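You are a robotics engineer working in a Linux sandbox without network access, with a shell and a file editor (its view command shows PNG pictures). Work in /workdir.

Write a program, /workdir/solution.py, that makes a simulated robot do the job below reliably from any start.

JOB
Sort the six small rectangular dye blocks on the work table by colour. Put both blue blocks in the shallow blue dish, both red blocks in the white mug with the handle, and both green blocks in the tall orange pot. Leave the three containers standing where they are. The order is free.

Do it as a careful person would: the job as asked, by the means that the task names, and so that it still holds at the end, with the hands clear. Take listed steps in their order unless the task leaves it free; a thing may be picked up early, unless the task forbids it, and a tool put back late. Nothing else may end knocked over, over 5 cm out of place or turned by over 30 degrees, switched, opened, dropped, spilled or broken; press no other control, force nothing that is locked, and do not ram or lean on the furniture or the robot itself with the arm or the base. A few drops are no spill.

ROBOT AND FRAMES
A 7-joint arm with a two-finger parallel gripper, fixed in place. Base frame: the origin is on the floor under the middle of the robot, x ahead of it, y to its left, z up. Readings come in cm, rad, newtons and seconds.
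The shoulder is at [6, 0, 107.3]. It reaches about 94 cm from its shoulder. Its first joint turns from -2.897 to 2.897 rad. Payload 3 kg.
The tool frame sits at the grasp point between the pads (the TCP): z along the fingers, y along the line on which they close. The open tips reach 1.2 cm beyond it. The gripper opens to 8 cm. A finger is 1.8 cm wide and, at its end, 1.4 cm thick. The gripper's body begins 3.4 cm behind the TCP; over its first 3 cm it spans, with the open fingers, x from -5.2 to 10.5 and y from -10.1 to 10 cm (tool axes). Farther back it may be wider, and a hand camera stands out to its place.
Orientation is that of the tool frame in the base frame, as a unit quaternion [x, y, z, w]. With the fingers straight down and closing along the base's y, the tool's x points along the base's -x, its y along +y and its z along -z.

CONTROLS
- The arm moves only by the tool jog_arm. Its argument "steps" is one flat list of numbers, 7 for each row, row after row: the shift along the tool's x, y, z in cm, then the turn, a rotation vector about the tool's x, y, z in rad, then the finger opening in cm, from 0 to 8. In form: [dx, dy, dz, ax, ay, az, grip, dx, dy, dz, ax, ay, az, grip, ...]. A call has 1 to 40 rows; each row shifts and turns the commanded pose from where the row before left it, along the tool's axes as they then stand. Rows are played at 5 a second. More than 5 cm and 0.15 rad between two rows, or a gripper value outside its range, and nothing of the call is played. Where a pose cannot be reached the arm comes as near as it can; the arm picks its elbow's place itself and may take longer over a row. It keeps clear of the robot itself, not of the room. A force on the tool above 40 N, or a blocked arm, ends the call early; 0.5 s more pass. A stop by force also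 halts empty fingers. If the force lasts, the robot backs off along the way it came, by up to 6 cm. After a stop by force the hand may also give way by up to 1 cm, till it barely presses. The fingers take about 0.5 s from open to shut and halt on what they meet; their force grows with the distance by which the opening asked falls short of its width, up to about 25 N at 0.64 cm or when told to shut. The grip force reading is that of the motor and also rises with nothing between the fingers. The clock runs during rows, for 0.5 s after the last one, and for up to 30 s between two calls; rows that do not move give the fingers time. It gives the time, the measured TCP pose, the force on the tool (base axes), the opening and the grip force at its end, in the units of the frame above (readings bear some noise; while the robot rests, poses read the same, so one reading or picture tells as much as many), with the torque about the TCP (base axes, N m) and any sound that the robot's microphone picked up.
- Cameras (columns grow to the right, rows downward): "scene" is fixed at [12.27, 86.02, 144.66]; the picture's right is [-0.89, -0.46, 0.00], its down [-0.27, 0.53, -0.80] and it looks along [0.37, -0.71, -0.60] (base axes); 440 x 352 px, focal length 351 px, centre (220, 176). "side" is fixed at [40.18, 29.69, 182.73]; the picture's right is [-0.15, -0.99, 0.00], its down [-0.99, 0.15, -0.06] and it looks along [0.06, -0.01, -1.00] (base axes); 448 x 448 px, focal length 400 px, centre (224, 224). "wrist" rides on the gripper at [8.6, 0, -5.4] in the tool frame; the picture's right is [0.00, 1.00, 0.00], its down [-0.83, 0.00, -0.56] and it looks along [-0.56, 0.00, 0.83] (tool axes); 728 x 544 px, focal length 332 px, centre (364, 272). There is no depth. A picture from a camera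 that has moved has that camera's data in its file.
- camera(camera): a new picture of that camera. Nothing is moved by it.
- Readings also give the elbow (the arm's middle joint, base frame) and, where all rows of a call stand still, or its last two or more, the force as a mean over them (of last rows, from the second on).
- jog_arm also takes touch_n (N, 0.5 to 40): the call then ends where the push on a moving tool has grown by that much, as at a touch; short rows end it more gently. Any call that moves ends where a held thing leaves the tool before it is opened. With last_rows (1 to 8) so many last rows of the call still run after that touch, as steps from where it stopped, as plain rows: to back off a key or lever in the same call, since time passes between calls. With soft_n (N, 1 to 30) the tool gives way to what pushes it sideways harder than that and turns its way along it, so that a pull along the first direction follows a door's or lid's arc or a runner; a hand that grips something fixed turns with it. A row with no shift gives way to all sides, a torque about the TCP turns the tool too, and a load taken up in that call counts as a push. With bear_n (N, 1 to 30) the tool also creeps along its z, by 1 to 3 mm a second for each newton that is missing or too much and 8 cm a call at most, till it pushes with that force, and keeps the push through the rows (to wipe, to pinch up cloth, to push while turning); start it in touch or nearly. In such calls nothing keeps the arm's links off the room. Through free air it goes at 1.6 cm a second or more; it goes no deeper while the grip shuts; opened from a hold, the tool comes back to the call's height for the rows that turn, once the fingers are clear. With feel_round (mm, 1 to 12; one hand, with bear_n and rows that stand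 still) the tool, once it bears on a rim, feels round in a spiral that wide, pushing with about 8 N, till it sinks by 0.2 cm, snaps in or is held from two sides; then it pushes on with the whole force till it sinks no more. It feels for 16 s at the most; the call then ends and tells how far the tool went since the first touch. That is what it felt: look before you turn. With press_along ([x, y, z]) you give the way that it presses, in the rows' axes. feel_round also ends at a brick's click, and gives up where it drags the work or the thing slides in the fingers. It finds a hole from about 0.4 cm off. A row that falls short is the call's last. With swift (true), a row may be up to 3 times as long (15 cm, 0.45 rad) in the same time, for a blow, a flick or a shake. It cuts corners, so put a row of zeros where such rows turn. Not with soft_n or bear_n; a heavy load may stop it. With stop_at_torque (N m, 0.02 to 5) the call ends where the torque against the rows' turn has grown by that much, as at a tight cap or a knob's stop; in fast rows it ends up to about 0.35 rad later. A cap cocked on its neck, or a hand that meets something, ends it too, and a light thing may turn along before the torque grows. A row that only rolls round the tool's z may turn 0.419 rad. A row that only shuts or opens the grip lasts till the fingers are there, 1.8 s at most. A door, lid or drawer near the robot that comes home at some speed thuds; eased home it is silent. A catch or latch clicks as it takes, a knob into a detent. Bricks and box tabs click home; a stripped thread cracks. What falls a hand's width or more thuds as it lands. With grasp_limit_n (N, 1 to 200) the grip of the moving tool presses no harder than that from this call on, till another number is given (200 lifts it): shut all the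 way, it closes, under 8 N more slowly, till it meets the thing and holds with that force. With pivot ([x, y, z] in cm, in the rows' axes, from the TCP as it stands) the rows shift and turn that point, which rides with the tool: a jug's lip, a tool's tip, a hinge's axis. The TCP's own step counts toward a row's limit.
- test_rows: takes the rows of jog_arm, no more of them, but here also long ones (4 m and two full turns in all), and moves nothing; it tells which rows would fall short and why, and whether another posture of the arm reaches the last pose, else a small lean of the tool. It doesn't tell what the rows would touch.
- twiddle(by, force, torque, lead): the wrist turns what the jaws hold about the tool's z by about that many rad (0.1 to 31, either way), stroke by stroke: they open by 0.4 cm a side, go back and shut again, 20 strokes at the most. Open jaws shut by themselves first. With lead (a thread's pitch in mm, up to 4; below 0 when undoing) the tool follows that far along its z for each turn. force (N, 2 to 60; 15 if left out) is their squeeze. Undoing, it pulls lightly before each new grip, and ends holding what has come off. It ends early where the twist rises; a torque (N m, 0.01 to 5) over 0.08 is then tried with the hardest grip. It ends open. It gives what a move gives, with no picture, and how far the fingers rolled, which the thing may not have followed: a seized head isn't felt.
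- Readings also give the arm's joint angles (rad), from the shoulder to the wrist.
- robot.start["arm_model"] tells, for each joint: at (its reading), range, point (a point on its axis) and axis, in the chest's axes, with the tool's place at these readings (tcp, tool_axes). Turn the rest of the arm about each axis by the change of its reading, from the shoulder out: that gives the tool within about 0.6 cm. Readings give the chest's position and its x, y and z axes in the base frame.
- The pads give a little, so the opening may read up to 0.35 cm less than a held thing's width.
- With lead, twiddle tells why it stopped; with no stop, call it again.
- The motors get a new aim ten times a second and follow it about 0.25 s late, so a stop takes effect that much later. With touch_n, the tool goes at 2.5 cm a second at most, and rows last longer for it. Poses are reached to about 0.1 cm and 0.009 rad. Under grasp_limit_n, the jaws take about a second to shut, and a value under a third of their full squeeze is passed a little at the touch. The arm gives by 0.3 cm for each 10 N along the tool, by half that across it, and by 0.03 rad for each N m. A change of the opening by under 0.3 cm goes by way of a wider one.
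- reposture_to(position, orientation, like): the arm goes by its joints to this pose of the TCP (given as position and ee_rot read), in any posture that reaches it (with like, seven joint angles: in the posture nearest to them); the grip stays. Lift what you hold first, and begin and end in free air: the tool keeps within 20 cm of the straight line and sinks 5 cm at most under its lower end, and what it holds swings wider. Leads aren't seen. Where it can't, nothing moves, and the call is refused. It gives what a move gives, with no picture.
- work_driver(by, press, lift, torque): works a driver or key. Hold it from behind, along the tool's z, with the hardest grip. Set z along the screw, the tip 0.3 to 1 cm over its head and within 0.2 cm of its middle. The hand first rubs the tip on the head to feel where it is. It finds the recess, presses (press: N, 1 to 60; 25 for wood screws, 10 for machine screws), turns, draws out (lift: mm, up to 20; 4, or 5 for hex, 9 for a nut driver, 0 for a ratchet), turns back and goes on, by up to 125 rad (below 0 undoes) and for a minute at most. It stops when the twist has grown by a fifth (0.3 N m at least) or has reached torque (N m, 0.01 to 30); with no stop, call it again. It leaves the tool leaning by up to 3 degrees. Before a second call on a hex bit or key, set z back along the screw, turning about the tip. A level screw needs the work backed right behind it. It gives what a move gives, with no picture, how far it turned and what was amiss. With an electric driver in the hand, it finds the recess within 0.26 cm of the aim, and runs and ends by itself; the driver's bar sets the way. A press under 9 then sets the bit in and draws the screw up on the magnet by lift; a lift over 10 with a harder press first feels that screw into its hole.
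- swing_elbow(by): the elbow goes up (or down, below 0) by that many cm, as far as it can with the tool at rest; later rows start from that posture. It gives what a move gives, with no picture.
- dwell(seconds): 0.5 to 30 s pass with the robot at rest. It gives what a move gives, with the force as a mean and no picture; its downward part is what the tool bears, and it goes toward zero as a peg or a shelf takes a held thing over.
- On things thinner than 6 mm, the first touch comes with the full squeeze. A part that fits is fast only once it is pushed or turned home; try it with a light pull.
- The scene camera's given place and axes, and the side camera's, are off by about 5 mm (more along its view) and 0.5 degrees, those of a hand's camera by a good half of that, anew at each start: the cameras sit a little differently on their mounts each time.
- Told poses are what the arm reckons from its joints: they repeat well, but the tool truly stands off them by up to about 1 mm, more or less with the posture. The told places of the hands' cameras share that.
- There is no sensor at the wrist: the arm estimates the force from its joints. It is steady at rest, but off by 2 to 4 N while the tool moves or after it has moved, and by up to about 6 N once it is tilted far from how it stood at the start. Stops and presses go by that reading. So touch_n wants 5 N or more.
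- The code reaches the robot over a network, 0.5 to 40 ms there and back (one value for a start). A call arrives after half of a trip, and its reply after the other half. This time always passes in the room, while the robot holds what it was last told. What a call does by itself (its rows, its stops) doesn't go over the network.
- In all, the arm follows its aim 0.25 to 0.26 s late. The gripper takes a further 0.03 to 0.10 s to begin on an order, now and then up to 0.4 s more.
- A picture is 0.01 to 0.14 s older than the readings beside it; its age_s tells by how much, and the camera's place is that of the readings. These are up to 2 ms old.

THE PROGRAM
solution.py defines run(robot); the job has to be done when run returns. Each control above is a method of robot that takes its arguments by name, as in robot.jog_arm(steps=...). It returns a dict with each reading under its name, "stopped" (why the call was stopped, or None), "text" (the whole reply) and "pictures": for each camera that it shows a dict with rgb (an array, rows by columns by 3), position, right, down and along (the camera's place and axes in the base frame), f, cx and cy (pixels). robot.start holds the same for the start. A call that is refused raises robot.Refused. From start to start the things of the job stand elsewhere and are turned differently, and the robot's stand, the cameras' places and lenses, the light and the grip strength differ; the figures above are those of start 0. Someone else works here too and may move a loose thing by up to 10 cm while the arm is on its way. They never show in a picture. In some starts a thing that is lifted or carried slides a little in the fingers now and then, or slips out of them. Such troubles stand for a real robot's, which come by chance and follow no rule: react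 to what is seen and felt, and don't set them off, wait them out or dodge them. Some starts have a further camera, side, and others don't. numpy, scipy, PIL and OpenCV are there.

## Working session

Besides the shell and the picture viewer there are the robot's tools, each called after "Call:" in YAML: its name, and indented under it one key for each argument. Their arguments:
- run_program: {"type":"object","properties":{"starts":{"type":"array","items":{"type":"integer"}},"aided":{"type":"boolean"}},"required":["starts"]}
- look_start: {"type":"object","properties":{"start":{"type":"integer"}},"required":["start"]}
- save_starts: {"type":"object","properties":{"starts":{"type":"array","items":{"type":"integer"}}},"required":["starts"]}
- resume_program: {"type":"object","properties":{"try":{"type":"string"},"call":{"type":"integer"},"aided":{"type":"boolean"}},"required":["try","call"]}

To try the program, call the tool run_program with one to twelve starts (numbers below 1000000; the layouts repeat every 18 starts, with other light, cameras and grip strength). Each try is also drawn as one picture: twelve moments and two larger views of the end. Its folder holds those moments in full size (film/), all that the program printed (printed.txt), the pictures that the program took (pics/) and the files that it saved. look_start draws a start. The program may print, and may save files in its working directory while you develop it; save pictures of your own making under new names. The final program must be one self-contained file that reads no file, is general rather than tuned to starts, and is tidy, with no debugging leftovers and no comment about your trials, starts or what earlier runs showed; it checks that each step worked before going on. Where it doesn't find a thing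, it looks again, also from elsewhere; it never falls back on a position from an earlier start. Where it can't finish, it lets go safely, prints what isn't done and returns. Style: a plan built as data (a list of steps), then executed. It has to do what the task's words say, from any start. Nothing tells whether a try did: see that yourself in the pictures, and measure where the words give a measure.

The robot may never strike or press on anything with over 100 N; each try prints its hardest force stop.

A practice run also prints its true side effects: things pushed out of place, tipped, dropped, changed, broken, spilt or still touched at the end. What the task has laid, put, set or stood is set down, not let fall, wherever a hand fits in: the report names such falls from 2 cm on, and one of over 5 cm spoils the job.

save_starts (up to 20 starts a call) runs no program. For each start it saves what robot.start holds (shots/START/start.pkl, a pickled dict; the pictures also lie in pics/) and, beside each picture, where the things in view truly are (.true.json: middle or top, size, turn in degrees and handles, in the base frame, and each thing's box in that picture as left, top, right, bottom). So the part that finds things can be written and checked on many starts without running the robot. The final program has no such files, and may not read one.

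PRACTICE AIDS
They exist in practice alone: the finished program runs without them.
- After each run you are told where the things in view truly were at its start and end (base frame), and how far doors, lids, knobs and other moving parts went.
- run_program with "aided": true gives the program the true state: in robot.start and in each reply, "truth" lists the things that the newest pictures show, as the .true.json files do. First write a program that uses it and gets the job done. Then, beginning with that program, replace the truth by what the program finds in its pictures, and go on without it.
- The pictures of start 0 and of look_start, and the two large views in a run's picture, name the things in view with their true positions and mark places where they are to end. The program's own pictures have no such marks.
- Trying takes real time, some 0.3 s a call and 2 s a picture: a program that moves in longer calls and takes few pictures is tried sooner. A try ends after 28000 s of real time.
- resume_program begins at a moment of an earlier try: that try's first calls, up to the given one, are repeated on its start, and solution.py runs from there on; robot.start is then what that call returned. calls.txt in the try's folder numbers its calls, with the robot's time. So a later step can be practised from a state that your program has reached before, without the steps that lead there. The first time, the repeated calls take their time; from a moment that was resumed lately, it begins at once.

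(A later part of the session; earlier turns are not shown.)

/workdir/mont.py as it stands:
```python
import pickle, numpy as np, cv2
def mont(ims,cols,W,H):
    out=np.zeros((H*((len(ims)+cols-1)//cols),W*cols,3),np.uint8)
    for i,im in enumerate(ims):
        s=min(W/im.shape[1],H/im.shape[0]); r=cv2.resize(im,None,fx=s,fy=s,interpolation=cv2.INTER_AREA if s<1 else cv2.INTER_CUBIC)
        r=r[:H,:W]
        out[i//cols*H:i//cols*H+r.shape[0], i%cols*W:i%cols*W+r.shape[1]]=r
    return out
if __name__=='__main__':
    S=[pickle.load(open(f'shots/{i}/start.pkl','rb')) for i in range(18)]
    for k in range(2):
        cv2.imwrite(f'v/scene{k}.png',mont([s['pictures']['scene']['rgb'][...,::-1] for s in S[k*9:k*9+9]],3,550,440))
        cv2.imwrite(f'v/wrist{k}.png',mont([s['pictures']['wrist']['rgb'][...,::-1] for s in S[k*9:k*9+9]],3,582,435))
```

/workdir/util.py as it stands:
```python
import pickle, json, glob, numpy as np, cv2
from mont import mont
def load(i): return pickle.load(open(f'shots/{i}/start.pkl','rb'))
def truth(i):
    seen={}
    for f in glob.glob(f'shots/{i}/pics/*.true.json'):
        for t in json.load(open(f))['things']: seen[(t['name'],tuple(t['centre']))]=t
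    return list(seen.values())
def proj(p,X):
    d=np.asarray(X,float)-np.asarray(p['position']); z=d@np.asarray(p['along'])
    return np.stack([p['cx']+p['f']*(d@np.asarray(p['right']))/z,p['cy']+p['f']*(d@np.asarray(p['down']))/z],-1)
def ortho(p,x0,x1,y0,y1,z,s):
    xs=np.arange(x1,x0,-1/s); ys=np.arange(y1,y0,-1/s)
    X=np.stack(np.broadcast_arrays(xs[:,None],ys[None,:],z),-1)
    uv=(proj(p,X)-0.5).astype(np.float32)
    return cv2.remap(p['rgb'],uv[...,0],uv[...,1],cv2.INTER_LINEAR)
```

```bash
cd /workdir; cat >> util.py <<'E'
from PIL import Image
def lp(f):
    f=f[:-4] if f.endswith('.png') else f
    p=json.load(open(f+'.json')); p['rgb']=np.array(Image.open(f+'.png').convert('RGB'))
    for k in ('position','right','down','along'): p[k]=np.array(p[k])
    return p
def wrists(d): return [lp(f) for f in sorted(glob.glob(d+'/pics/*_wrist.png'))]
RUN5=[0,1,3,4,5,7,8,10,11,13,15,17]
def truth5(i): return json.load(open(f'runs/005_start{i}/truth.json'))
E
cat > feas.py <<'E'
from util import *
from scipy.spatial.transform import Rotation as Ro
import itertools
def frame(yaw,tilt=0,roll=0): return Ro.from_euler('ZYX',[yaw,np.pi+tilt,roll]).as_matrix()
def boxpts(b,s=0.7):
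    ax=[np.linspace(b[2*k],b[2*k+1],int(np.ceil((b[2*k+1]-b[2*k])/s))+1) for k in range(3)]
    g=np.stack(np.meshgrid(*ax,indexing='ij'),-1); m=np.ones(g.shape[:3],bool); m[1:-1,1:-1,1:-1]=False
    return g[m]
BODY=[(-2.1,2.1,-10.2,10.2,-5,-3.4),(-2.7,2.7,-10.3,10.3,-7,-4.6),(-3.2,3.2,-10.4,10.4,-11,-6.4),(-5.3,-3,-1.8,1.8,-9,-4),(7.4,11.1,-1.5,1.5,-8.4,-4.6),(3,8,-.8,.8,-10,-7),(-4.6,4.6,-10,10,-20,-11)]
body=np.vstack([boxpts(b,1.0) for b in BODY])
def fingers(w):
    f=np.vstack([boxpts(b) for b in [(-.9,.9,w/2,w/2+1.45,-.6,1.2),(-1,1,w/2+.3,w/2+2.1,-1.5,-.6),(-1.1,1.1,w/2,w/2+2.7,-3.4,-1.5)]])
    return np.vstack([f,f*[1,-1,1]])
def cols(T,skip,allround=False):
    C=[]
    for t in T:
        x,y=t['centre'][:2]; n=t['name']; d=np.array([np.cos(np.radians(t.get('yaw',0))),np.sin(np.radians(t.get('yaw',0)))])
        if n=='white mug':
            c=np.array([x,y])-1.25*d; C.append((*c,4.7,9.4))
            if allround: C.append((*c,7.2,8.3))
            else:
                for k in (5,5.8,6.6): C.append((*(c+k*d),0.7,8.3))
        elif n=='tool pot': C.append((x,y,4.2,11.5))
        elif n=='wax cube dish': C.append((x,y,6.2,2.1))
        elif n=='tabbed wick': C.append((x,y,.2,6))
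        elif n=='fluted tart mould': C.append((x,y,3,2))
    return np.array(C)
def clear(X,C):
    dr=np.hypot(X[:,None,0]-C[:,0],X[:,None,1]-C[:,1])-C[:,2]; dz=X[:,None,2]-C[:,3]
    return (np.hypot(np.maximum(dr,0),np.maximum(dz,0))+np.minimum(np.maximum(dr,dz),0)).min()
for i in RUN5:
    T=truth5(i); mugs=[t for t in T if t['name']=='white mug']
    for m in mugs[::max(1,len(mugs)-1)]:
        TT=[t for t in T if t['name']!='white mug']+[m]
        for b in [t for t in T if t['name']=='dye block']:
            C=cols(TT,b); C=C[np.hypot(*(C[:,:2]-b['centre'][:2]).T)<26]
            res={}
            for tl in (0,15,25,35,45,55):
                best=(-9,)
                for k,sg,sh,mis in itertools.product(range(4),(1,-1) if tl else (1,),(-.6,0,.6),(0,)):
                    yaw=np.radians(b['yaw']+90*k+mis); th=np.radians(tl*sg); R=frame(yaw,th)
                    rel=(yaw-np.arctan2(b['centre'][1],b['centre'][0]-6)+2.0)%(2*np.pi)-2.0
                    if rel>3.55: continue
                    h=1.2*np.cos(th)+.9*abs(np.sin(th))+.15
                    p=np.array([*b['centre'][:2],h])+sh*np.array([np.cos(yaw),np.sin(yaw),0]); p[:2]-=0.45*R[:2,2]
                    Xb=body@R.T+p; X=np.vstack([Xb,fingers((2.5,3.5)[k%2]+1.4)@R.T+p])
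                    if np.linalg.norm(p-20.7*R[:,2]-[6,0,31.3])>80: continue
                    c=min(clear(X,C) if len(C) else 9,Xb[:,2].min())
                    if c>best[0]: best=(round(c,1),k,sg,round(Xb[:,2].min(),1))
                res[tl]=best
                if best[0]>1.5: break
            if len(res)>1: print(i,m['centre'][:2],b['centre'][:2],{k:tuple(map(float,v)) for k,v in res.items()})
E
time python3 feas.py
```

```text
1 [56.3, 41.6] [63.9, 16.8] {0: (1.0, 3.0, 1.0, 4.7), 15: (3.1, 3.0, -1.0, 3.1)}
3 [53.8, 50.8] [45.4, 44.5] {0: (0.8, 2.0, 1.0, 4.7), 15: (1.9, 2.0, -1.0, 3.1)}
3 [53.8, 50.8] [74.0, 14.6] {0: (1.2, 2.0, 1.0, 4.7), 15: (2.5, 2.0, -1.0, 3.1)}
3 [53.8, 50.8] [47.2, 64.8] {0: (0.6, 0.0, 1.0, 4.7), 15: (0.9, 0.0, -1.0, 3.1), 25: (1.1, 0.0, -1.0, 1.1), 35: (1.0, 2.0, 1.0, 1.9), 45: (0.6, 2.0, 1.0, 0.7), 55: (-0.5, 2.0, 1.0, -0.5)}
4 [47.8, 46.1] [39.7, 42.6] {0: (-1.4, 1.0, 1.0, 4.7), 15: (-0.1, 1.0, -1.0, 3.1), 25: (0.9, 1.0, -1.0, 1.1), 35: (0.8, 3.0, 1.0, 1.9), 45: (0.7, 3.0, 1.0, 0.7), 55: (-0.5, 3.0, 1.0, -0.5)}
4 [47.8, 46.1] [38.4, 55.4] {0: (1.1, 2.0, 1.0, 4.7), 15: (1.9, 3.0, 1.0, 4.0)}
4 [51.5, 36.9] [44.1, 31.3] {0: (-0.6, 1.0, 1.0, 4.7), 15: (0.7, 1.0, -1.0, 3.1), 25: (1.1, 1.0, -1.0, 1.1), 35: (1.1, 3.0, 1.0, 1.9), 45: (0.7, 3.0, 1.0, 0.7), 55: (-0.5, 3.0, 1.0, -0.5)}
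4 [51.5, 36.9] [51.8, 30.5] {0: (-2.2, 1.0, 1.0, 4.7), 15: (-0.8, 1.0, -1.0, 3.1), 25: (0.2, 1.0, -1.0, 1.1), 35: (0.3, 3.0, 1.0, 1.9), 45: (0.5, 3.0, 1.0, 0.7), 55: (-0.5, 3.0, 1.0, -0.5)}
5 [42.2, 47.7] [34.3, 39.9] {0: (0.2, 1.0, 1.0, 4.7), 15: (1.5, 1.0, -1.0, 3.1), 25: (1.1, 1.0, -1.0, 1.1), 35: (1.9, 3.0, 1.0, 1.9)}
5 [42.2, 47.7] [63.1, 19.9] {0: (0.8, 3.0, 1.0, 4.7), 15: (1.6, 3.0, -1.0, 3.1)}
5 [37.1, 53.6] [63.1, 19.9] {0: (0.8, 3.0, 1.0, 4.7), 15: (1.6, 3.0, -1.0, 3.1)}
7 [51.8, 45.6] [61.8, 14.3] {0: (1.5, 1.0, 1.0, 4.7), 15: (2.8, 1.0, -1.0, 3.1)}
8 [50.3, 47.3] [40.5, 44.9] {0: (0.0, 0.0, 1.0, 4.7), 15: (1.4, 0.0, -1.0, 3.1), 25: (1.1, 0.0, -1.0, 1.1), 35: (1.5, 2.0, 1.0, 1.9), 45: (0.7, 2.0, 1.0, 0.7), 55: (-0.5, 2.0, 1.0, -0.5)}
8 [50.3, 47.3] [43.6, 53.8] {0: (-1.6, 0.0, 1.0, 4.8), 15: (-0.4, 0.0, -1.0, 3.1), 25: (0.7, 0.0, -1.0, 1.1), 35: (0.6, 2.0, 1.0, 1.9), 45: (0.7, 2.0, 1.0, 0.7), 55: (-0.5, 2.0, 1.0, -0.5)}
13 [42.8, 45.8] [46.1, 57.6] {0: (1.0, 0.0, 1.0, 4.7), 15: (0.9, 0.0, -1.0, 3.1), 25: (0.7, 1.0, -1.0, 1.1), 35: (0.8, 3.0, 1.0, 1.9), 45: (0.6, 3.0, 1.0, 0.7), 55: (-0.5, 3.0, 1.0, -0.5)}
13 [42.8, 45.8] [37.7, 37.6] {0: (0.0, 1.0, 1.0, 4.7), 15: (1.3, 1.0, -1.0, 3.1), 25: (1.1, 1.0, -1.0, 1.1), 35: (1.5, 3.0, 1.0, 1.9), 45: (0.7, 3.0, 1.0, 0.7), 55: (-0.5, 3.0, 1.0, -0.5)}
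15 [69.0, -2.2] [72.0, 6.6] {0: (-1.6, 1.0, 1.0, 4.7), 15: (-0.3, 1.0, -1.0, 3.1), 25: (0.2, 1.0, -1.0, 1.1), 35: (0.6, 3.0, 1.0, 1.9), 45: (0.6, 3.0, 1.0, 0.7), 55: (-0.5, 3.0, 1.0, -0.5)}
15 [69.0, -2.2] [61.0, 2.7] {0: (-0.6, 0.0, 1.0, 4.8), 15: (0.4, 2.0, -1.0, 3.1), 25: (1.1, 1.0, -1.0, 1.1), 35: (1.2, 3.0, 1.0, 1.9), 45: (0.7, 3.0, 1.0, 0.7), 55: (-0.5, 3.0, 1.0, -0.5)}
17 [58.5, 47.7] [46.0, 56.1] {0: (0.2, 1.0, 1.0, 4.7), 15: (1.6, 1.0, -1.0, 3.1)}
17 [58.5, 47.7] [65.0, 10.3] {0: (1.1, 0.0, 1.0, 4.8), 15: (2.3, 0.0, -1.0, 3.1)}
real	0m2.468s
user	0m2.127s
sys	0m0.368s
```

```bash
cd /workdir; cat > cal.py <<'E'
from util import *
import time
from scipy.optimize import least_squares
from scipy.spatial.transform import Rotation as Ro
def feats(p):
    g=cv2.cvtColor(p['rgb'],cv2.COLOR_RGB2GRAY)
    k,d=cv2.SIFT_create(3000,contrastThreshold=0.02).detectAndCompute(g,None)
    return np.array([q.pt for q in k])+0.5-0.25,d
def axes(p): return np.stack([p['right'],p['down'],p['along']],1)
def rays(p,uv): return np.c_[(uv-[p['cx'],p['cy']])/p['f'],np.ones(len(uv))]
def calib(W):
    F=[feats(p) for p in W]; M=[]
    for a in range(len(W)):
        for b in range(a):
            m=[x for x,y in cv2.BFMatcher().knnMatch(F[a][1],F[b][1],k=2) if x.distance<.75*y.distance]
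            ra=rays(W[a],F[a][0][[x.queryIdx for x in m]]); rb=rays(W[b],F[b][0][[x.trainIdx for x in m]])
            M.append((a,b,ra,rb))
    def gap(x,keep=None):
        dR=Ro.from_rotvec(x[3:6]).as_matrix(); out=[]
        for a,b,ra,rb in M:
            Q=[]
            for i,r in ((a,ra),(b,rb)):
                A=axes(W[i]); o=W[i]['position']+A@x[:3]; d=r@(A@dR).T
                Q.append((o+d*((x[6]-o[2])/d[:,2:]))[:,:2])
            out.append(Q[0]-Q[1])
        return np.vstack(out)
    zs=np.arange(60,92,.5); n=[(np.linalg.norm(gap(np.r_[np.zeros(6),z]),axis=1)<.8).sum() for z in zs]
    x=np.r_[np.zeros(6),zs[np.argmax(n)]]
    for tol in (1.5,.5,.25):
        keep=np.linalg.norm(gap(x),axis=1)<tol
        w=np.sqrt(keep.sum()/60)
        x=least_squares(lambda x:np.r_[gap(x)[keep].ravel()/.1/w,x[:3]/.3,x[3:6]/.005],x,loss='soft_l1').x
    return x,keep.sum(),np.median(np.linalg.norm(gap(x)[keep],axis=1))
def fix(p,x):
    q=dict(p); A=axes(p); q['position']=p['position']+A@x[:3]; B=A@Ro.from_rotvec(x[3:6]).as_matrix(); q['right'],q['down'],q['along']=B.T; return q
if __name__=='__main__':
    out={}
    for i in RUN5:
        W=wrists(f'runs/005_start{i}'); t=time.time()
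        for sel in (W[1:6],W[1:]):
            x,n,e=calib(sel); print(i,len(sel),np.round(x[:3],2),np.round(np.degrees(x[3:6]),2),round(x[6],2),n,round(e,3),round(time.time()-t,1))
        out[i]=x
    pickle.dump(out,open('cal5.pkl','wb'))
E
python3 cal.py
```

```text
0 5 [ 0.02 -0.14 -0.19] [0.26 0.23 0.07] 75.76 778 0.031 1.2
0 13 [ 0.04 -0.27 -0.18] [0.17 0.21 0.06] 75.8 6412 0.047 7.9
1 5 [-0.06  0.03  0.33] [-0.15 -0.17  0.35] 75.25 613 0.05 1.2
1 13 [-0.09  0.15  0.01] [-0.1  -0.16  0.35] 75.65 6919 0.083 8.2
3 5 [0.57 0.83 0.05] [-0.19 -0.33  0.03] 76.57 354 0.048 1.2
3 13 [0.22 0.43 0.19] [-0.2  -0.06 -0.1 ] 76.07 3037 0.13 7.5
4 5 [ 0.18 -0.06  0.17] [-0.08 -0.25 -0.22] 76.0 878 0.025 1.1
4 13 [ 0.17 -0.08  0.24] [-0.09 -0.28 -0.22] 75.91 8213 0.042 7.9
5 5 [-0.12  0.14  0.67] [ 0.04 -0.09 -0.14] 75.86 980 0.025 1.2
5 13 [-0.14  0.1   0.62] [-0.   -0.09 -0.15] 75.93 10527 0.031 8.1
7 5 [-0.06  0.32  0.34] [-0.02 -0.24  0.27] 76.01 754 0.04 1.3
7 13 [-0.04  0.28  0.28] [-0.07 -0.21  0.21] 76.09 9737 0.043 8.3
8 5 [-0.21  0.11 -0.09] [ 0.29 -0.02 -0.33] 76.15 761 0.025 1.3
8 13 [-0.24  0.06 -0.04] [ 0.28  0.05 -0.32] 76.1 8769 0.028 8.2
10 5 [-0.04  0.23  0.27] [ 0.38 -0.18  0.33] 76.13 780 0.027 1.1
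10 13 [-0.07  0.14  0.42] [ 0.32 -0.09  0.3 ] 76.01 8058 0.032 8.0
11 5 [ 0.01  0.37 -0.15] [-0.15  0.12 -0.23] 76.18 607 0.035 1.2
11 13 [-0.03  0.17  0.02] [-0.23  0.11 -0.29] 75.93 6185 0.032 8.9
13 5 [ 0.08 -0.03  0.05] [0.25 0.15 0.18] 75.74 841 0.025 1.4
13 13 [ 0.11 -0.05 -0.02] [0.22 0.14 0.17] 75.86 6670 0.032 8.4
15 5 [0.01 0.2  0.03] [-0.11 -0.25 -0.06] 75.5 664 0.05 1.2
15 13 [-0.04  0.27 -0.15] [-0.09 -0.16 -0.11] 75.7 8474 0.044 8.7
17 5 [-0.07 -0.06  0.22] [ 0.31 -0.18 -0.08] 75.81 777 0.027 1.7
17 13 [-0.06  0.05  0.11] [ 0.4  -0.15 -0.08] 75.96 7380 0.03 9.0
```

```bash
cd /workdir; cat > cal2.py <<'E'
from cal import *
def matches(W):
    F=[feats(p) for p in W]; M=[]
    for a in range(len(W)):
        for b in range(a):
            m=[x for x,y in cv2.BFMatcher().knnMatch(F[a][1],F[b][1],k=2) if x.distance<.75*y.distance]
            M.append((a,b,rays(W[a],F[a][0][[x.queryIdx for x in m]]),rays(W[b],F[b][0][[x.trainIdx for x in m]])))
    return M
def solve(W,M,free,perview=False):
    n=len(W)
    def gap(x):
        dR=Ro.from_rotvec(x[3:6]).as_matrix(); out=[]
        for a,b,ra,rb in M:
            Q=[]
            for i,r in ((a,ra),(b,rb)):
                r2=(r[:,:2]**2).sum(1,keepdims=True)
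                r=np.c_[r[:,:2]*(1+x[8]+x[7]*r2+x[9]*r2**2),r[:,2]]
                A=axes(W[i]); o=W[i]['position']+A@x[:3]; d=r@(A@dR).T
                if perview: o=o+x[10+6*i:13+6*i]; d=d@Ro.from_rotvec(x[13+6*i:16+6*i]).as_matrix().T
                Q.append((o+d*((x[6]-o[2])/d[:,2:]))[:,:2])
            out.append(Q[0]-Q[1])
        return np.vstack(out)
    x=np.zeros(10+6*n*perview); x[6]=76
    sig=np.r_[[.3]*3,[.005]*3,100,np.where(free,.1,1e-6),([.05]*3+[.001]*3)*n*perview]
    for tol in (1.5,.4):
        keep=np.linalg.norm(gap(x),axis=1)<tol; w=np.sqrt(keep.sum()/300)
        x=least_squares(lambda x:np.r_[gap(x)[keep].ravel()/.05/w,x/sig],x,loss='soft_l1',x_scale=sig.clip(1e-3,1)).x
    return x,np.median(np.linalg.norm(gap(x)[keep],axis=1))
for i in [0,1,3,5,11,15]:
    W=wrists(f'runs/005_start{i}')[1:]; M=matches(W)
    M=[(a,b,ra[:60*len(ra):max(1,len(ra)//40)],rb[:60*len(ra):max(1,len(ra)//40)]) for a,b,ra,rb in M]
    print(i,[p['age_s'] for p in W])
    for free,pv in (([0,0,0],False),([1,0,0],False),([1,1,1],False),([1,0,0],True)):
        x,e=solve(W,M,np.array(free,bool),pv); print('  ',np.round(x[:3],2),np.round(np.degrees(x[3:6]),2),round(x[6],2),np.round(x[7:10],3),round(e,3))
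E
python3 cal2.py
```

```text
0 [0.036, 0.036, 0.045, 0.035, 0.037, 0.046, 0.036, 0.046, 0.046, 0.022, 0.044, 0.043, 0.038]
   [ 0.05 -0.24 -0.2 ] [0.18 0.23 0.09] 75.85 [-0. -0. -0.] 0.059
   [ 0.05 -0.24 -0.2 ] [0.18 0.23 0.09] 75.86 [-0. -0. -0.] 0.059
   [ 0.04 -0.24 -0.23] [0.17 0.24 0.09] 75.86 [ 0.001 -0.001 -0.001] 0.059
   [ 0.09 -0.25 -0.21] [0.32 0.21 0.06] 75.85 [-0.001 -0.     0.   ] 0.016
1 [0.114, 0.109, 0.12, 0.122, 0.12, 0.121, 0.121, 0.109, 0.111, 0.121, 0.122, 0.122, 0.114]
   [-0.08  0.17  0.02] [-0.08 -0.15  0.4 ] 75.66 [-0. -0. -0.] 0.095
   [-0.09  0.17  0.  ] [-0.07 -0.14  0.41] 75.67 [-0.001 -0.    -0.   ] 0.096
   [-0.09  0.16 -0.03] [-0.09 -0.13  0.4 ] 75.66 [ 0.001 -0.002 -0.001] 0.095
   [-0.1   0.22 -0.12] [ 0.03 -0.11  0.22] 75.81 [-0.001 -0.     0.   ] 0.02
3 [0.13, 0.107, 0.1, 0.131, 0.107, 0.108, 0.128, 0.121, 0.115, 0.115, 0.126, 0.128, 0.102]
   [0.28 0.4  0.23] [-0.21 -0.08 -0.1 ] 76.02 [-0. -0. -0.] 0.15
   [0.27 0.39 0.19] [-0.21 -0.07 -0.1 ] 76.01 [-0.001 -0.     0.   ] 0.148
   [0.25 0.37 0.02] [-0.27 -0.06 -0.1 ] 76.05 [-0.005 -0.003  0.003] 0.144
   [0.15 0.27 0.29] [-0.01  0.02 -0.14] 75.89 [-0.001 -0.     0.   ] 0.038
5 [0.042, 0.037, 0.035, 0.029, 0.027, 0.016, 0.045, 0.033, 0.045, 0.034, 0.023, 0.035, 0.023]
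   [-0.13  0.09  0.68] [ 0.02 -0.1  -0.15] 75.88 [0. 0. 0.] 0.036
   [-0.13  0.08  0.69] [ 0.02 -0.09 -0.15] 75.87 [0.001 0.    0.   ] 0.035
   [-0.14  0.09  0.7 ] [ 0.02 -0.09 -0.15] 75.89 [-0.002  0.001  0.002] 0.036
   [-0.13  0.11  0.54] [ 0.03 -0.11 -0.14] 76.03 [0. 0. 0.] 0.015
11 [0.04, 0.045, 0.034, 0.053, 0.037, 0.027, 0.038, 0.028, 0.026, 0.027, 0.04, 0.041, 0.033]
   [-0.03  0.2   0.01] [-0.18  0.1  -0.28] 75.94 [ 0. -0.  0.] 0.043
   [-0.03  0.2   0.01] [-0.18  0.1  -0.28] 75.94 [ 0. -0.  0.] 0.044
   [-0.03  0.19 -0.03] [-0.19  0.1  -0.28] 75.95 [-0.    -0.001  0.001] 0.042
   [-0.02  0.18  0.05] [-0.02  0.11 -0.24] 75.87 [-0.001 -0.     0.   ] 0.02
15 [0.044, 0.037, 0.041, 0.045, 0.048, 0.019, 0.046, 0.016, 0.03, 0.023, 0.037, 0.04, 0.018]
   [-0.03  0.32 -0.21] [-0.06 -0.19 -0.1 ] 75.79 [ 0.  0. -0.] 0.053
   [-0.03  0.32 -0.21] [-0.06 -0.19 -0.1 ] 75.79 [ 0.  0. -0.] 0.053
   [-0.03  0.34 -0.2 ] [-0.04 -0.19 -0.1 ] 75.8 [ 0.001  0.    -0.001] 0.052
   [-0.03  0.25 -0.13] [-0.07 -0.18 -0.14] 75.74 [ 0. -0.  0.] 0.017
```

```bash
cd /workdir; cat > al5.py <<'E'
import re
src=open('cal2.py').read(); exec(src[:src.index('for i in [0,1,3')])
out={}
for i in RUN5:
    W=wrists(f'runs/005_start{i}')[1:]; M=matches(W)
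    M=[(a,b,ra[::max(1,len(ra)//30)],rb[::max(1,len(ra)//30)]) for a,b,ra,rb in M]
    x,e=solve(W,M,np.zeros(3,bool),True); V=[]
    for k,p in enumerate(W):
        q=fix(p,x); q['position']=q['position']+x[10+6*k:13+6*k]+[0,0,76-x[6]]; D=Ro.from_rotvec(x[13+6*k:16+6*k]).as_matrix()
        for n in ('right','down','along'): q[n]=D@q[n]
        V.append(q)
    out[i]=V; print(i,e,x[6])
pickle.dump(out,open('al5.pkl','wb'))
E
time python3 al5.py
cat > carve0.py <<'E'
from util import *
A=pickle.load(open('al5.pkl','rb'))
ims=[]
for i in (13,15):
    V=A[i]; T=truth5(i); w=np.mean([t['centre'] for t in T if t['name']=='tabbed wick'],0)
    for k in (3,8,9,10,11,12):
        ims.append(ortho(V[k],w[0]-16,w[0]+9,w[1]-13,w[1]+12,76,12)[...,::-1])
cv2.imwrite('v/o.png',mont(ims,4,400,400))
E
python3 carve0.py
```

```text
0 0.01590589759035558 75.85146257340598
1 0.020617120872170193 75.83785034963086
3 0.039545647211890314 75.88539926390472
4 0.016206342312185918 75.92011237275278
5 0.01431005768623787 75.957690344671
7 0.016498489845508706 76.0449224286439
8 0.01442496252655709 75.9079709448507
10 0.011423371090180151 76.00223854763274
11 0.02054175636035846 75.82779360782088
13 0.021502398582435713 75.88965749086023
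15 0.016552572693162335 75.74662388238372
17 0.024479844975409296 75.93813691194227
real	2m33.683s
user	3m48.605s
sys	0m2.282s
```

View /workdir/v/o.png

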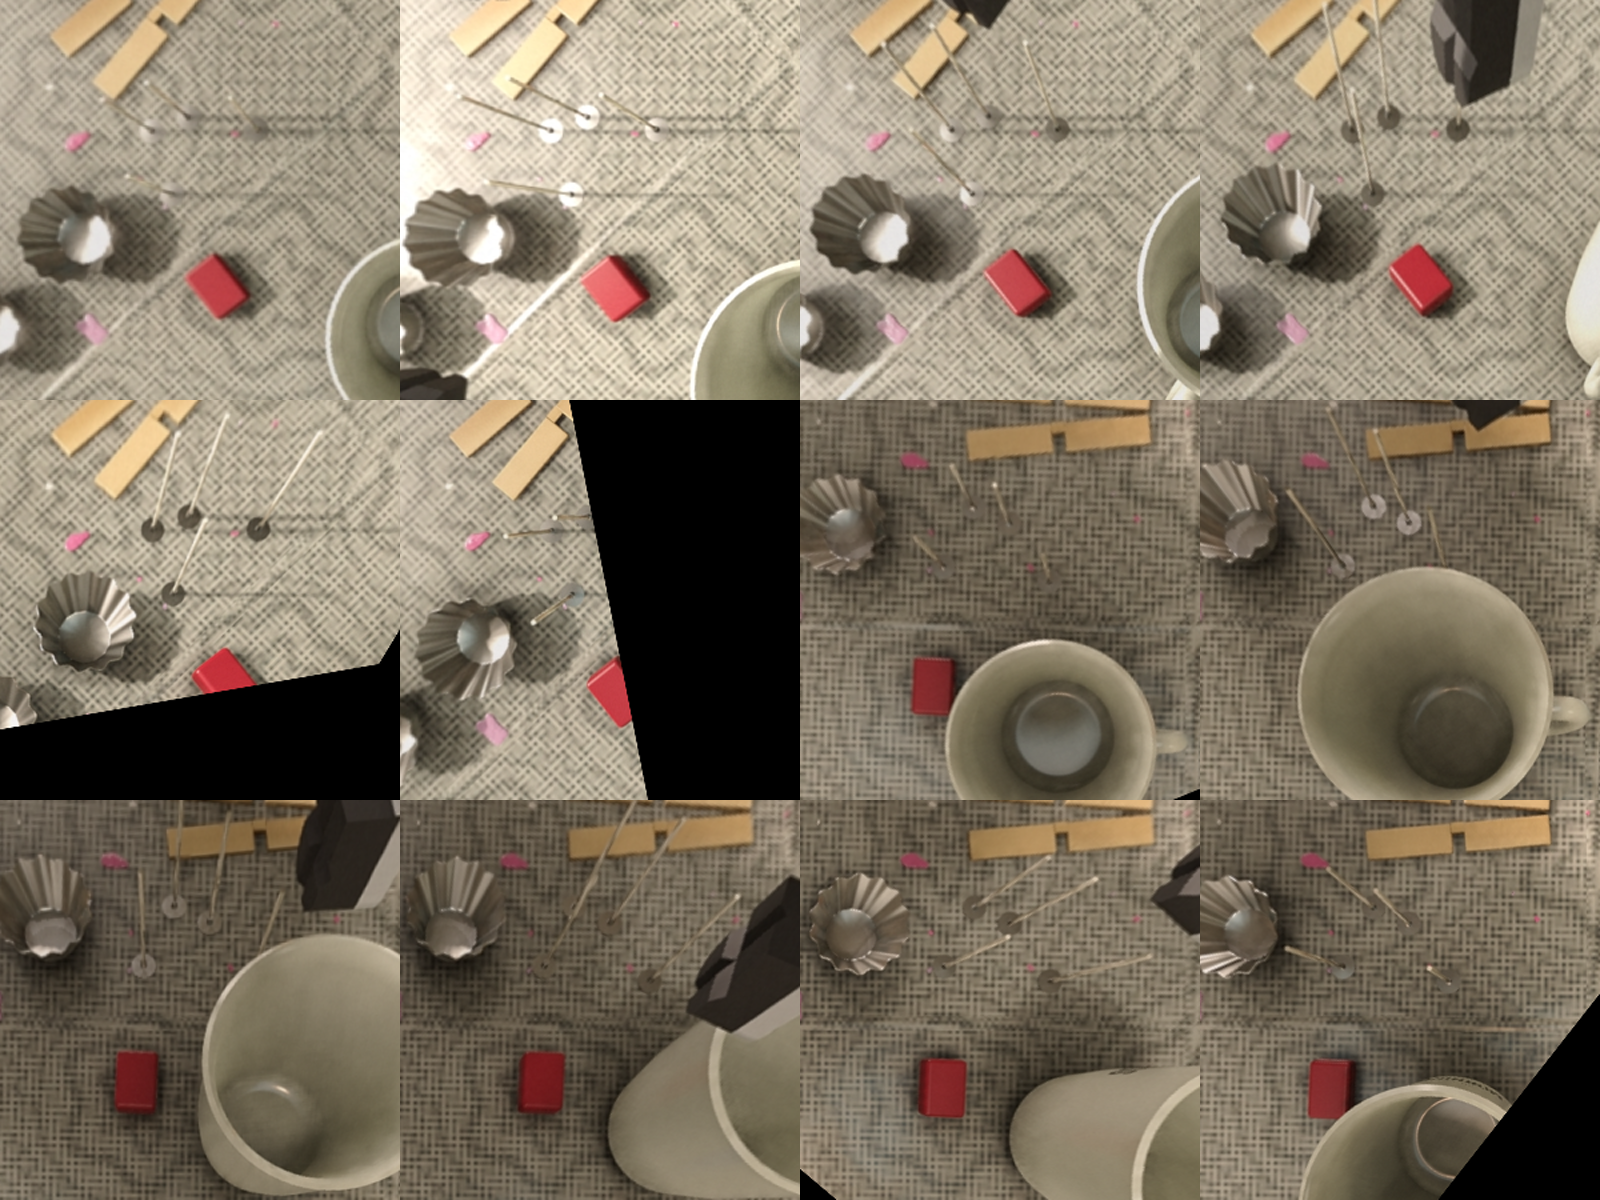

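```bash
cd /workdir; cat > carve1.py <<'E'
from util import *
import sys,time,warnings
warnings.simplefilter('ignore')
A=pickle.load(open('al5.pkl','rb'))
S=10
def G(a,s): return cv2.GaussianBlur(a,(0,0),s)
def fingermask(p):
    m=np.ones(p['rgb'].shape[:2],np.uint8)
    for sg in (-1,1):
        cv2.fillPoly(m,[np.array([[364+sg*105,355],[364+sg*215,355],[364+sg*364,480],[364+sg*364,544],[364+sg*160,544],[364+sg*105,460]])],0)
    return m
def run(i,sel):
    V=[A[i][k] for k in sel]; T=truth5(i); w=np.mean([t['centre'] for t in T if t['name']=='tabbed wick'],0)
    x0,y0=w[0]-28,w[1]-22; N=400
    g=(np.arange(N)+.5)/S; X=np.stack(np.broadcast_arrays(x0+g[None,:],y0+g[:,None],76.),-1)
    B=[];M=[]
    for p in V:
        uv=(proj(p,X)-.5).astype(np.float32)
        im=np.log(cv2.cvtColor(p['rgb'],cv2.COLOR_RGB2GRAY).astype(np.float32)+15)
        o=cv2.remap(im,uv[...,0],uv[...,1],cv2.INTER_CUBIC,borderMode=cv2.BORDER_REPLICATE)
        m=cv2.remap(fingermask(p),uv[...,0],uv[...,1],cv2.INTER_NEAREST)>0
        depth=(X-p['position'])@p['along']
        m&=(depth>0)&(np.linalg.norm(X-p['position'],axis=-1)<50)
        B.append(G(o,.9)-G(o,3)); M.append(m)
    B=np.array(B);M=np.array(M)
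    Tm=np.nan_to_num(np.nanmedian(np.where(M,B,np.nan),0))
    # agreement-weighted consensus
    for it in range(2):
        ncc=np.array([G(b*Tm,3)/np.sqrt(G(b*b,3)*G(Tm*Tm,3)+1e-9) for b in B])
        wt=M*np.clip(ncc,0.05,1)**6
        Tm=((wt*B).sum(0)/(wt.sum(0)+1e-9)).astype(np.float32)
    E=[]
    for b in B:
        gain=np.clip(G(b*Tm,12)/(G(Tm*Tm,12)+1e-9),.5,1.5)
        E.append(G((b-gain*Tm)**2,.8)/(G((gain*Tm)**2,8)+1e-5))
    hs=np.arange(0.5,7.1,.25); vol=[]
    L=np.log(np.clip(np.array(E),.1,3))
    for h in hs:
        st=[]
        for p,l,m in zip(V,L,M):
            c=(p['position'][:2]-[x0,y0])*S-.5; H=p['position'][2]-76; k=H/(H-h)
            Mx=np.array([[k,0,c[0]*(1-k)],[0,k,c[1]*(1-k)]])
            st.append(cv2.warpAffine(np.where(m,l,np.nan).astype(np.float32),Mx,(N,N),flags=cv2.INTER_LINEAR|cv2.WARP_INVERSE_MAP,borderValue=np.nan))
        vol.append(np.nanmean(st,0))
    vol=np.array(vol)
    def show(a,lo,hi): return cv2.applyColorMap((np.clip((np.nan_to_num(a,nan=hi)-lo)/(hi-lo),0,1)*255).astype(np.uint8),cv2.COLORMAP_JET)
    out=[cv2.cvtColor((np.clip(Tm*4+.5,0,1)*255).astype(np.uint8),cv2.COLOR_GRAY2BGR),show(L[-3],-2.3,1.1),show(vol[(hs>=1)&(hs<=2)].mean(0),-2.3,1),show(vol[(hs>=3)&(hs<=5.75)].mean(0),-2.3,1)]
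    for t in T:
        if t['name'] in('tabbed wick',):
            for o in out[2:]: cv2.circle(o,tuple(int(v) for v in (np.array(t['centre'][:2])-[x0,y0])*S),9,(255,255,255),1)
    return out
ims=[]
for i in (13,15,3,5): ims+=run(i,range(13))
cv2.imwrite('v/o.png',mont(ims,4,400,400))
E
time python3 carve1.py
```

```text
real	0m2.683s
user	0m3.018s
sys	0m0.477s
```

View /workdir/v/o.png

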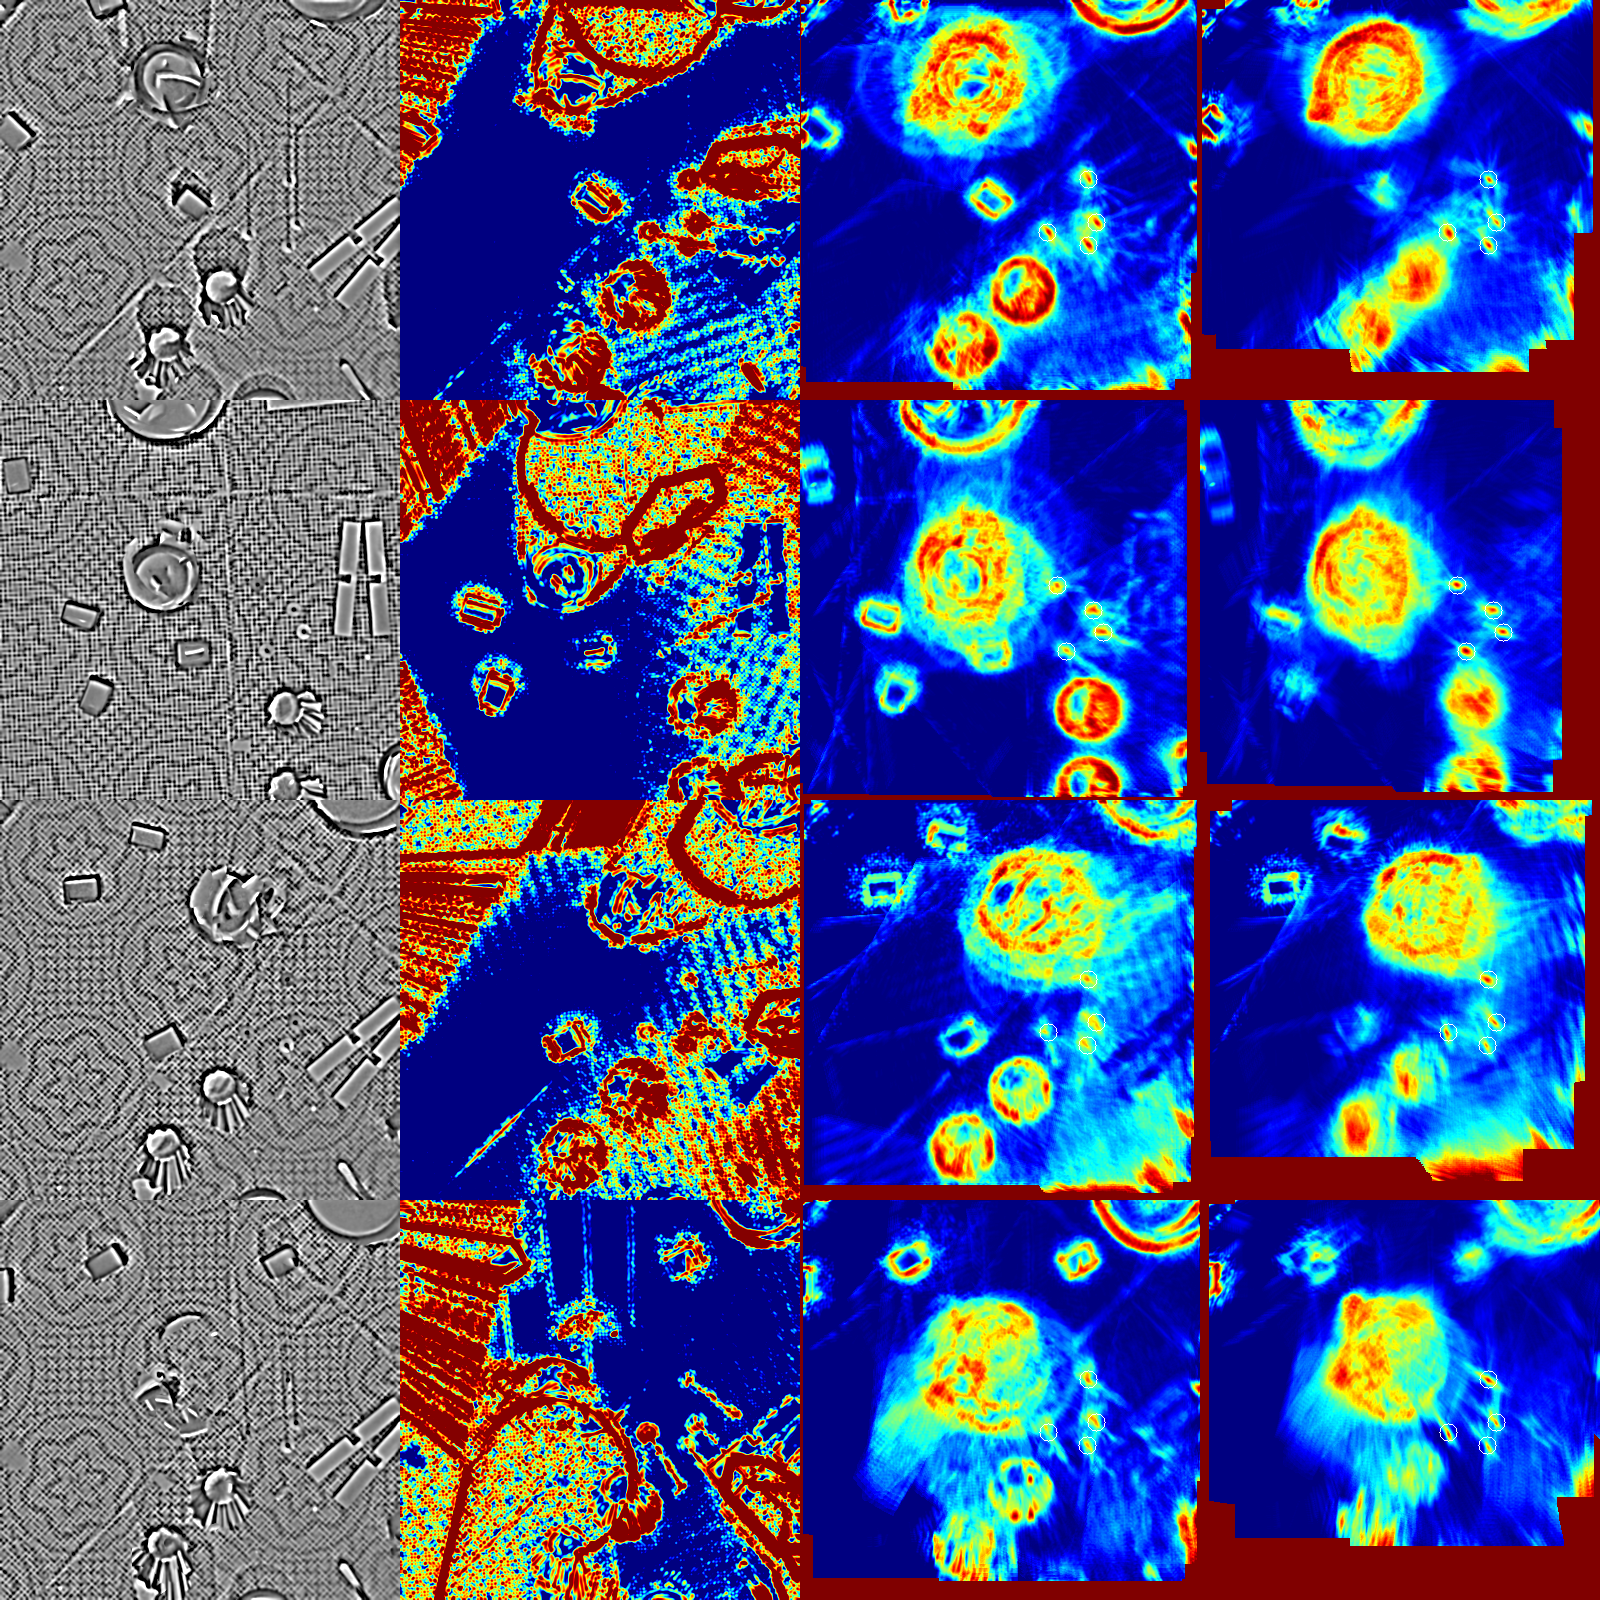

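```bash
cd /workdir; cat > col.py <<'E'
from util import *
import matplotlib; 
A=pickle.load(open('al5.pkl','rb'))
E
python3 -c "import matplotlib" 2>&1 | tail -1
cat > col.py <<'E'
from util import *
A=pickle.load(open('al5.pkl','rb'))
im=np.full((900,900,3),255,np.uint8); crops=[]
def lc(c):
    c=np.log(c+12.); return np.stack([c[...,0]-c[...,1],c[...,2]-c[...,1]],-1)
for i in RUN5:
    T=truth5(i)
    for p in A[i]:
        rgb=cv2.GaussianBlur(p['rgb'],(0,0),.8).astype(float); L=lc(rgb)
        grey=np.abs(L).max(-1)<.3; ref=np.median(L[grey],0); L=L-ref
        for t in T:
            if t['name'] not in('dye block','wax cube dish','tool pot','white mug'): continue
            c=np.array(t['centre'],float)
            if t['name']=='dye block': X=c+np.random.uniform(-.7,.7,(6,3))*[1,1,0]+[0,0,.55]
            elif t['name']=='wax cube dish': X=c+np.random.uniform(-4,4,(20,3))*[1,1,0]
            else: X=c+np.random.uniform(-2,2,(10,3))*[1,1,2]
            if ((X-p['position'])@p['along']).min()<5: continue
            for u,v in proj(p,X).astype(int):
                if 0<=u<728 and 0<=v<350:
                    q=L[v,u]; cv2.circle(im,(int(300+q[0]*250),int(400-q[1]*250)),2,{'dye block':rgb[v,u][::-1].tolist(),'wax cube dish':(200,200,0),'tool pot':(0,165,255),'white mug':(200,0,200)}[t['name']],-1)
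            if t['name']=='dye block':
                u,v=proj(p,c).astype(int)
                if 30<u<698 and 30<v<340: crops.append((np.linalg.norm(L[int(proj(p,c+[0,0,.6])[1]),int(proj(p,c+[0,0,.6])[0])]),p['rgb'][v-30:v+30,u-30:u+30,::-1]))
for k in np.arange(-1,2.5,.5):
    cv2.line(im,(int(300+k*250),0),(int(300+k*250),900),(180,180,180),1+(k==0)); cv2.line(im,(0,int(400-k*250)),(900,int(400-k*250)),(180,180,180),1+(k==0))
crops.sort(key=lambda c:c[0]); crops=[c for c in crops if c[0]>.2]
cv2.imwrite('v/o.png',np.hstack([im,mont([c[1] for c in crops[:63]],7,100,100)]))
E
python3 col.py
```

```text
ModuleNotFoundError: No module named 'matplotlib'
```

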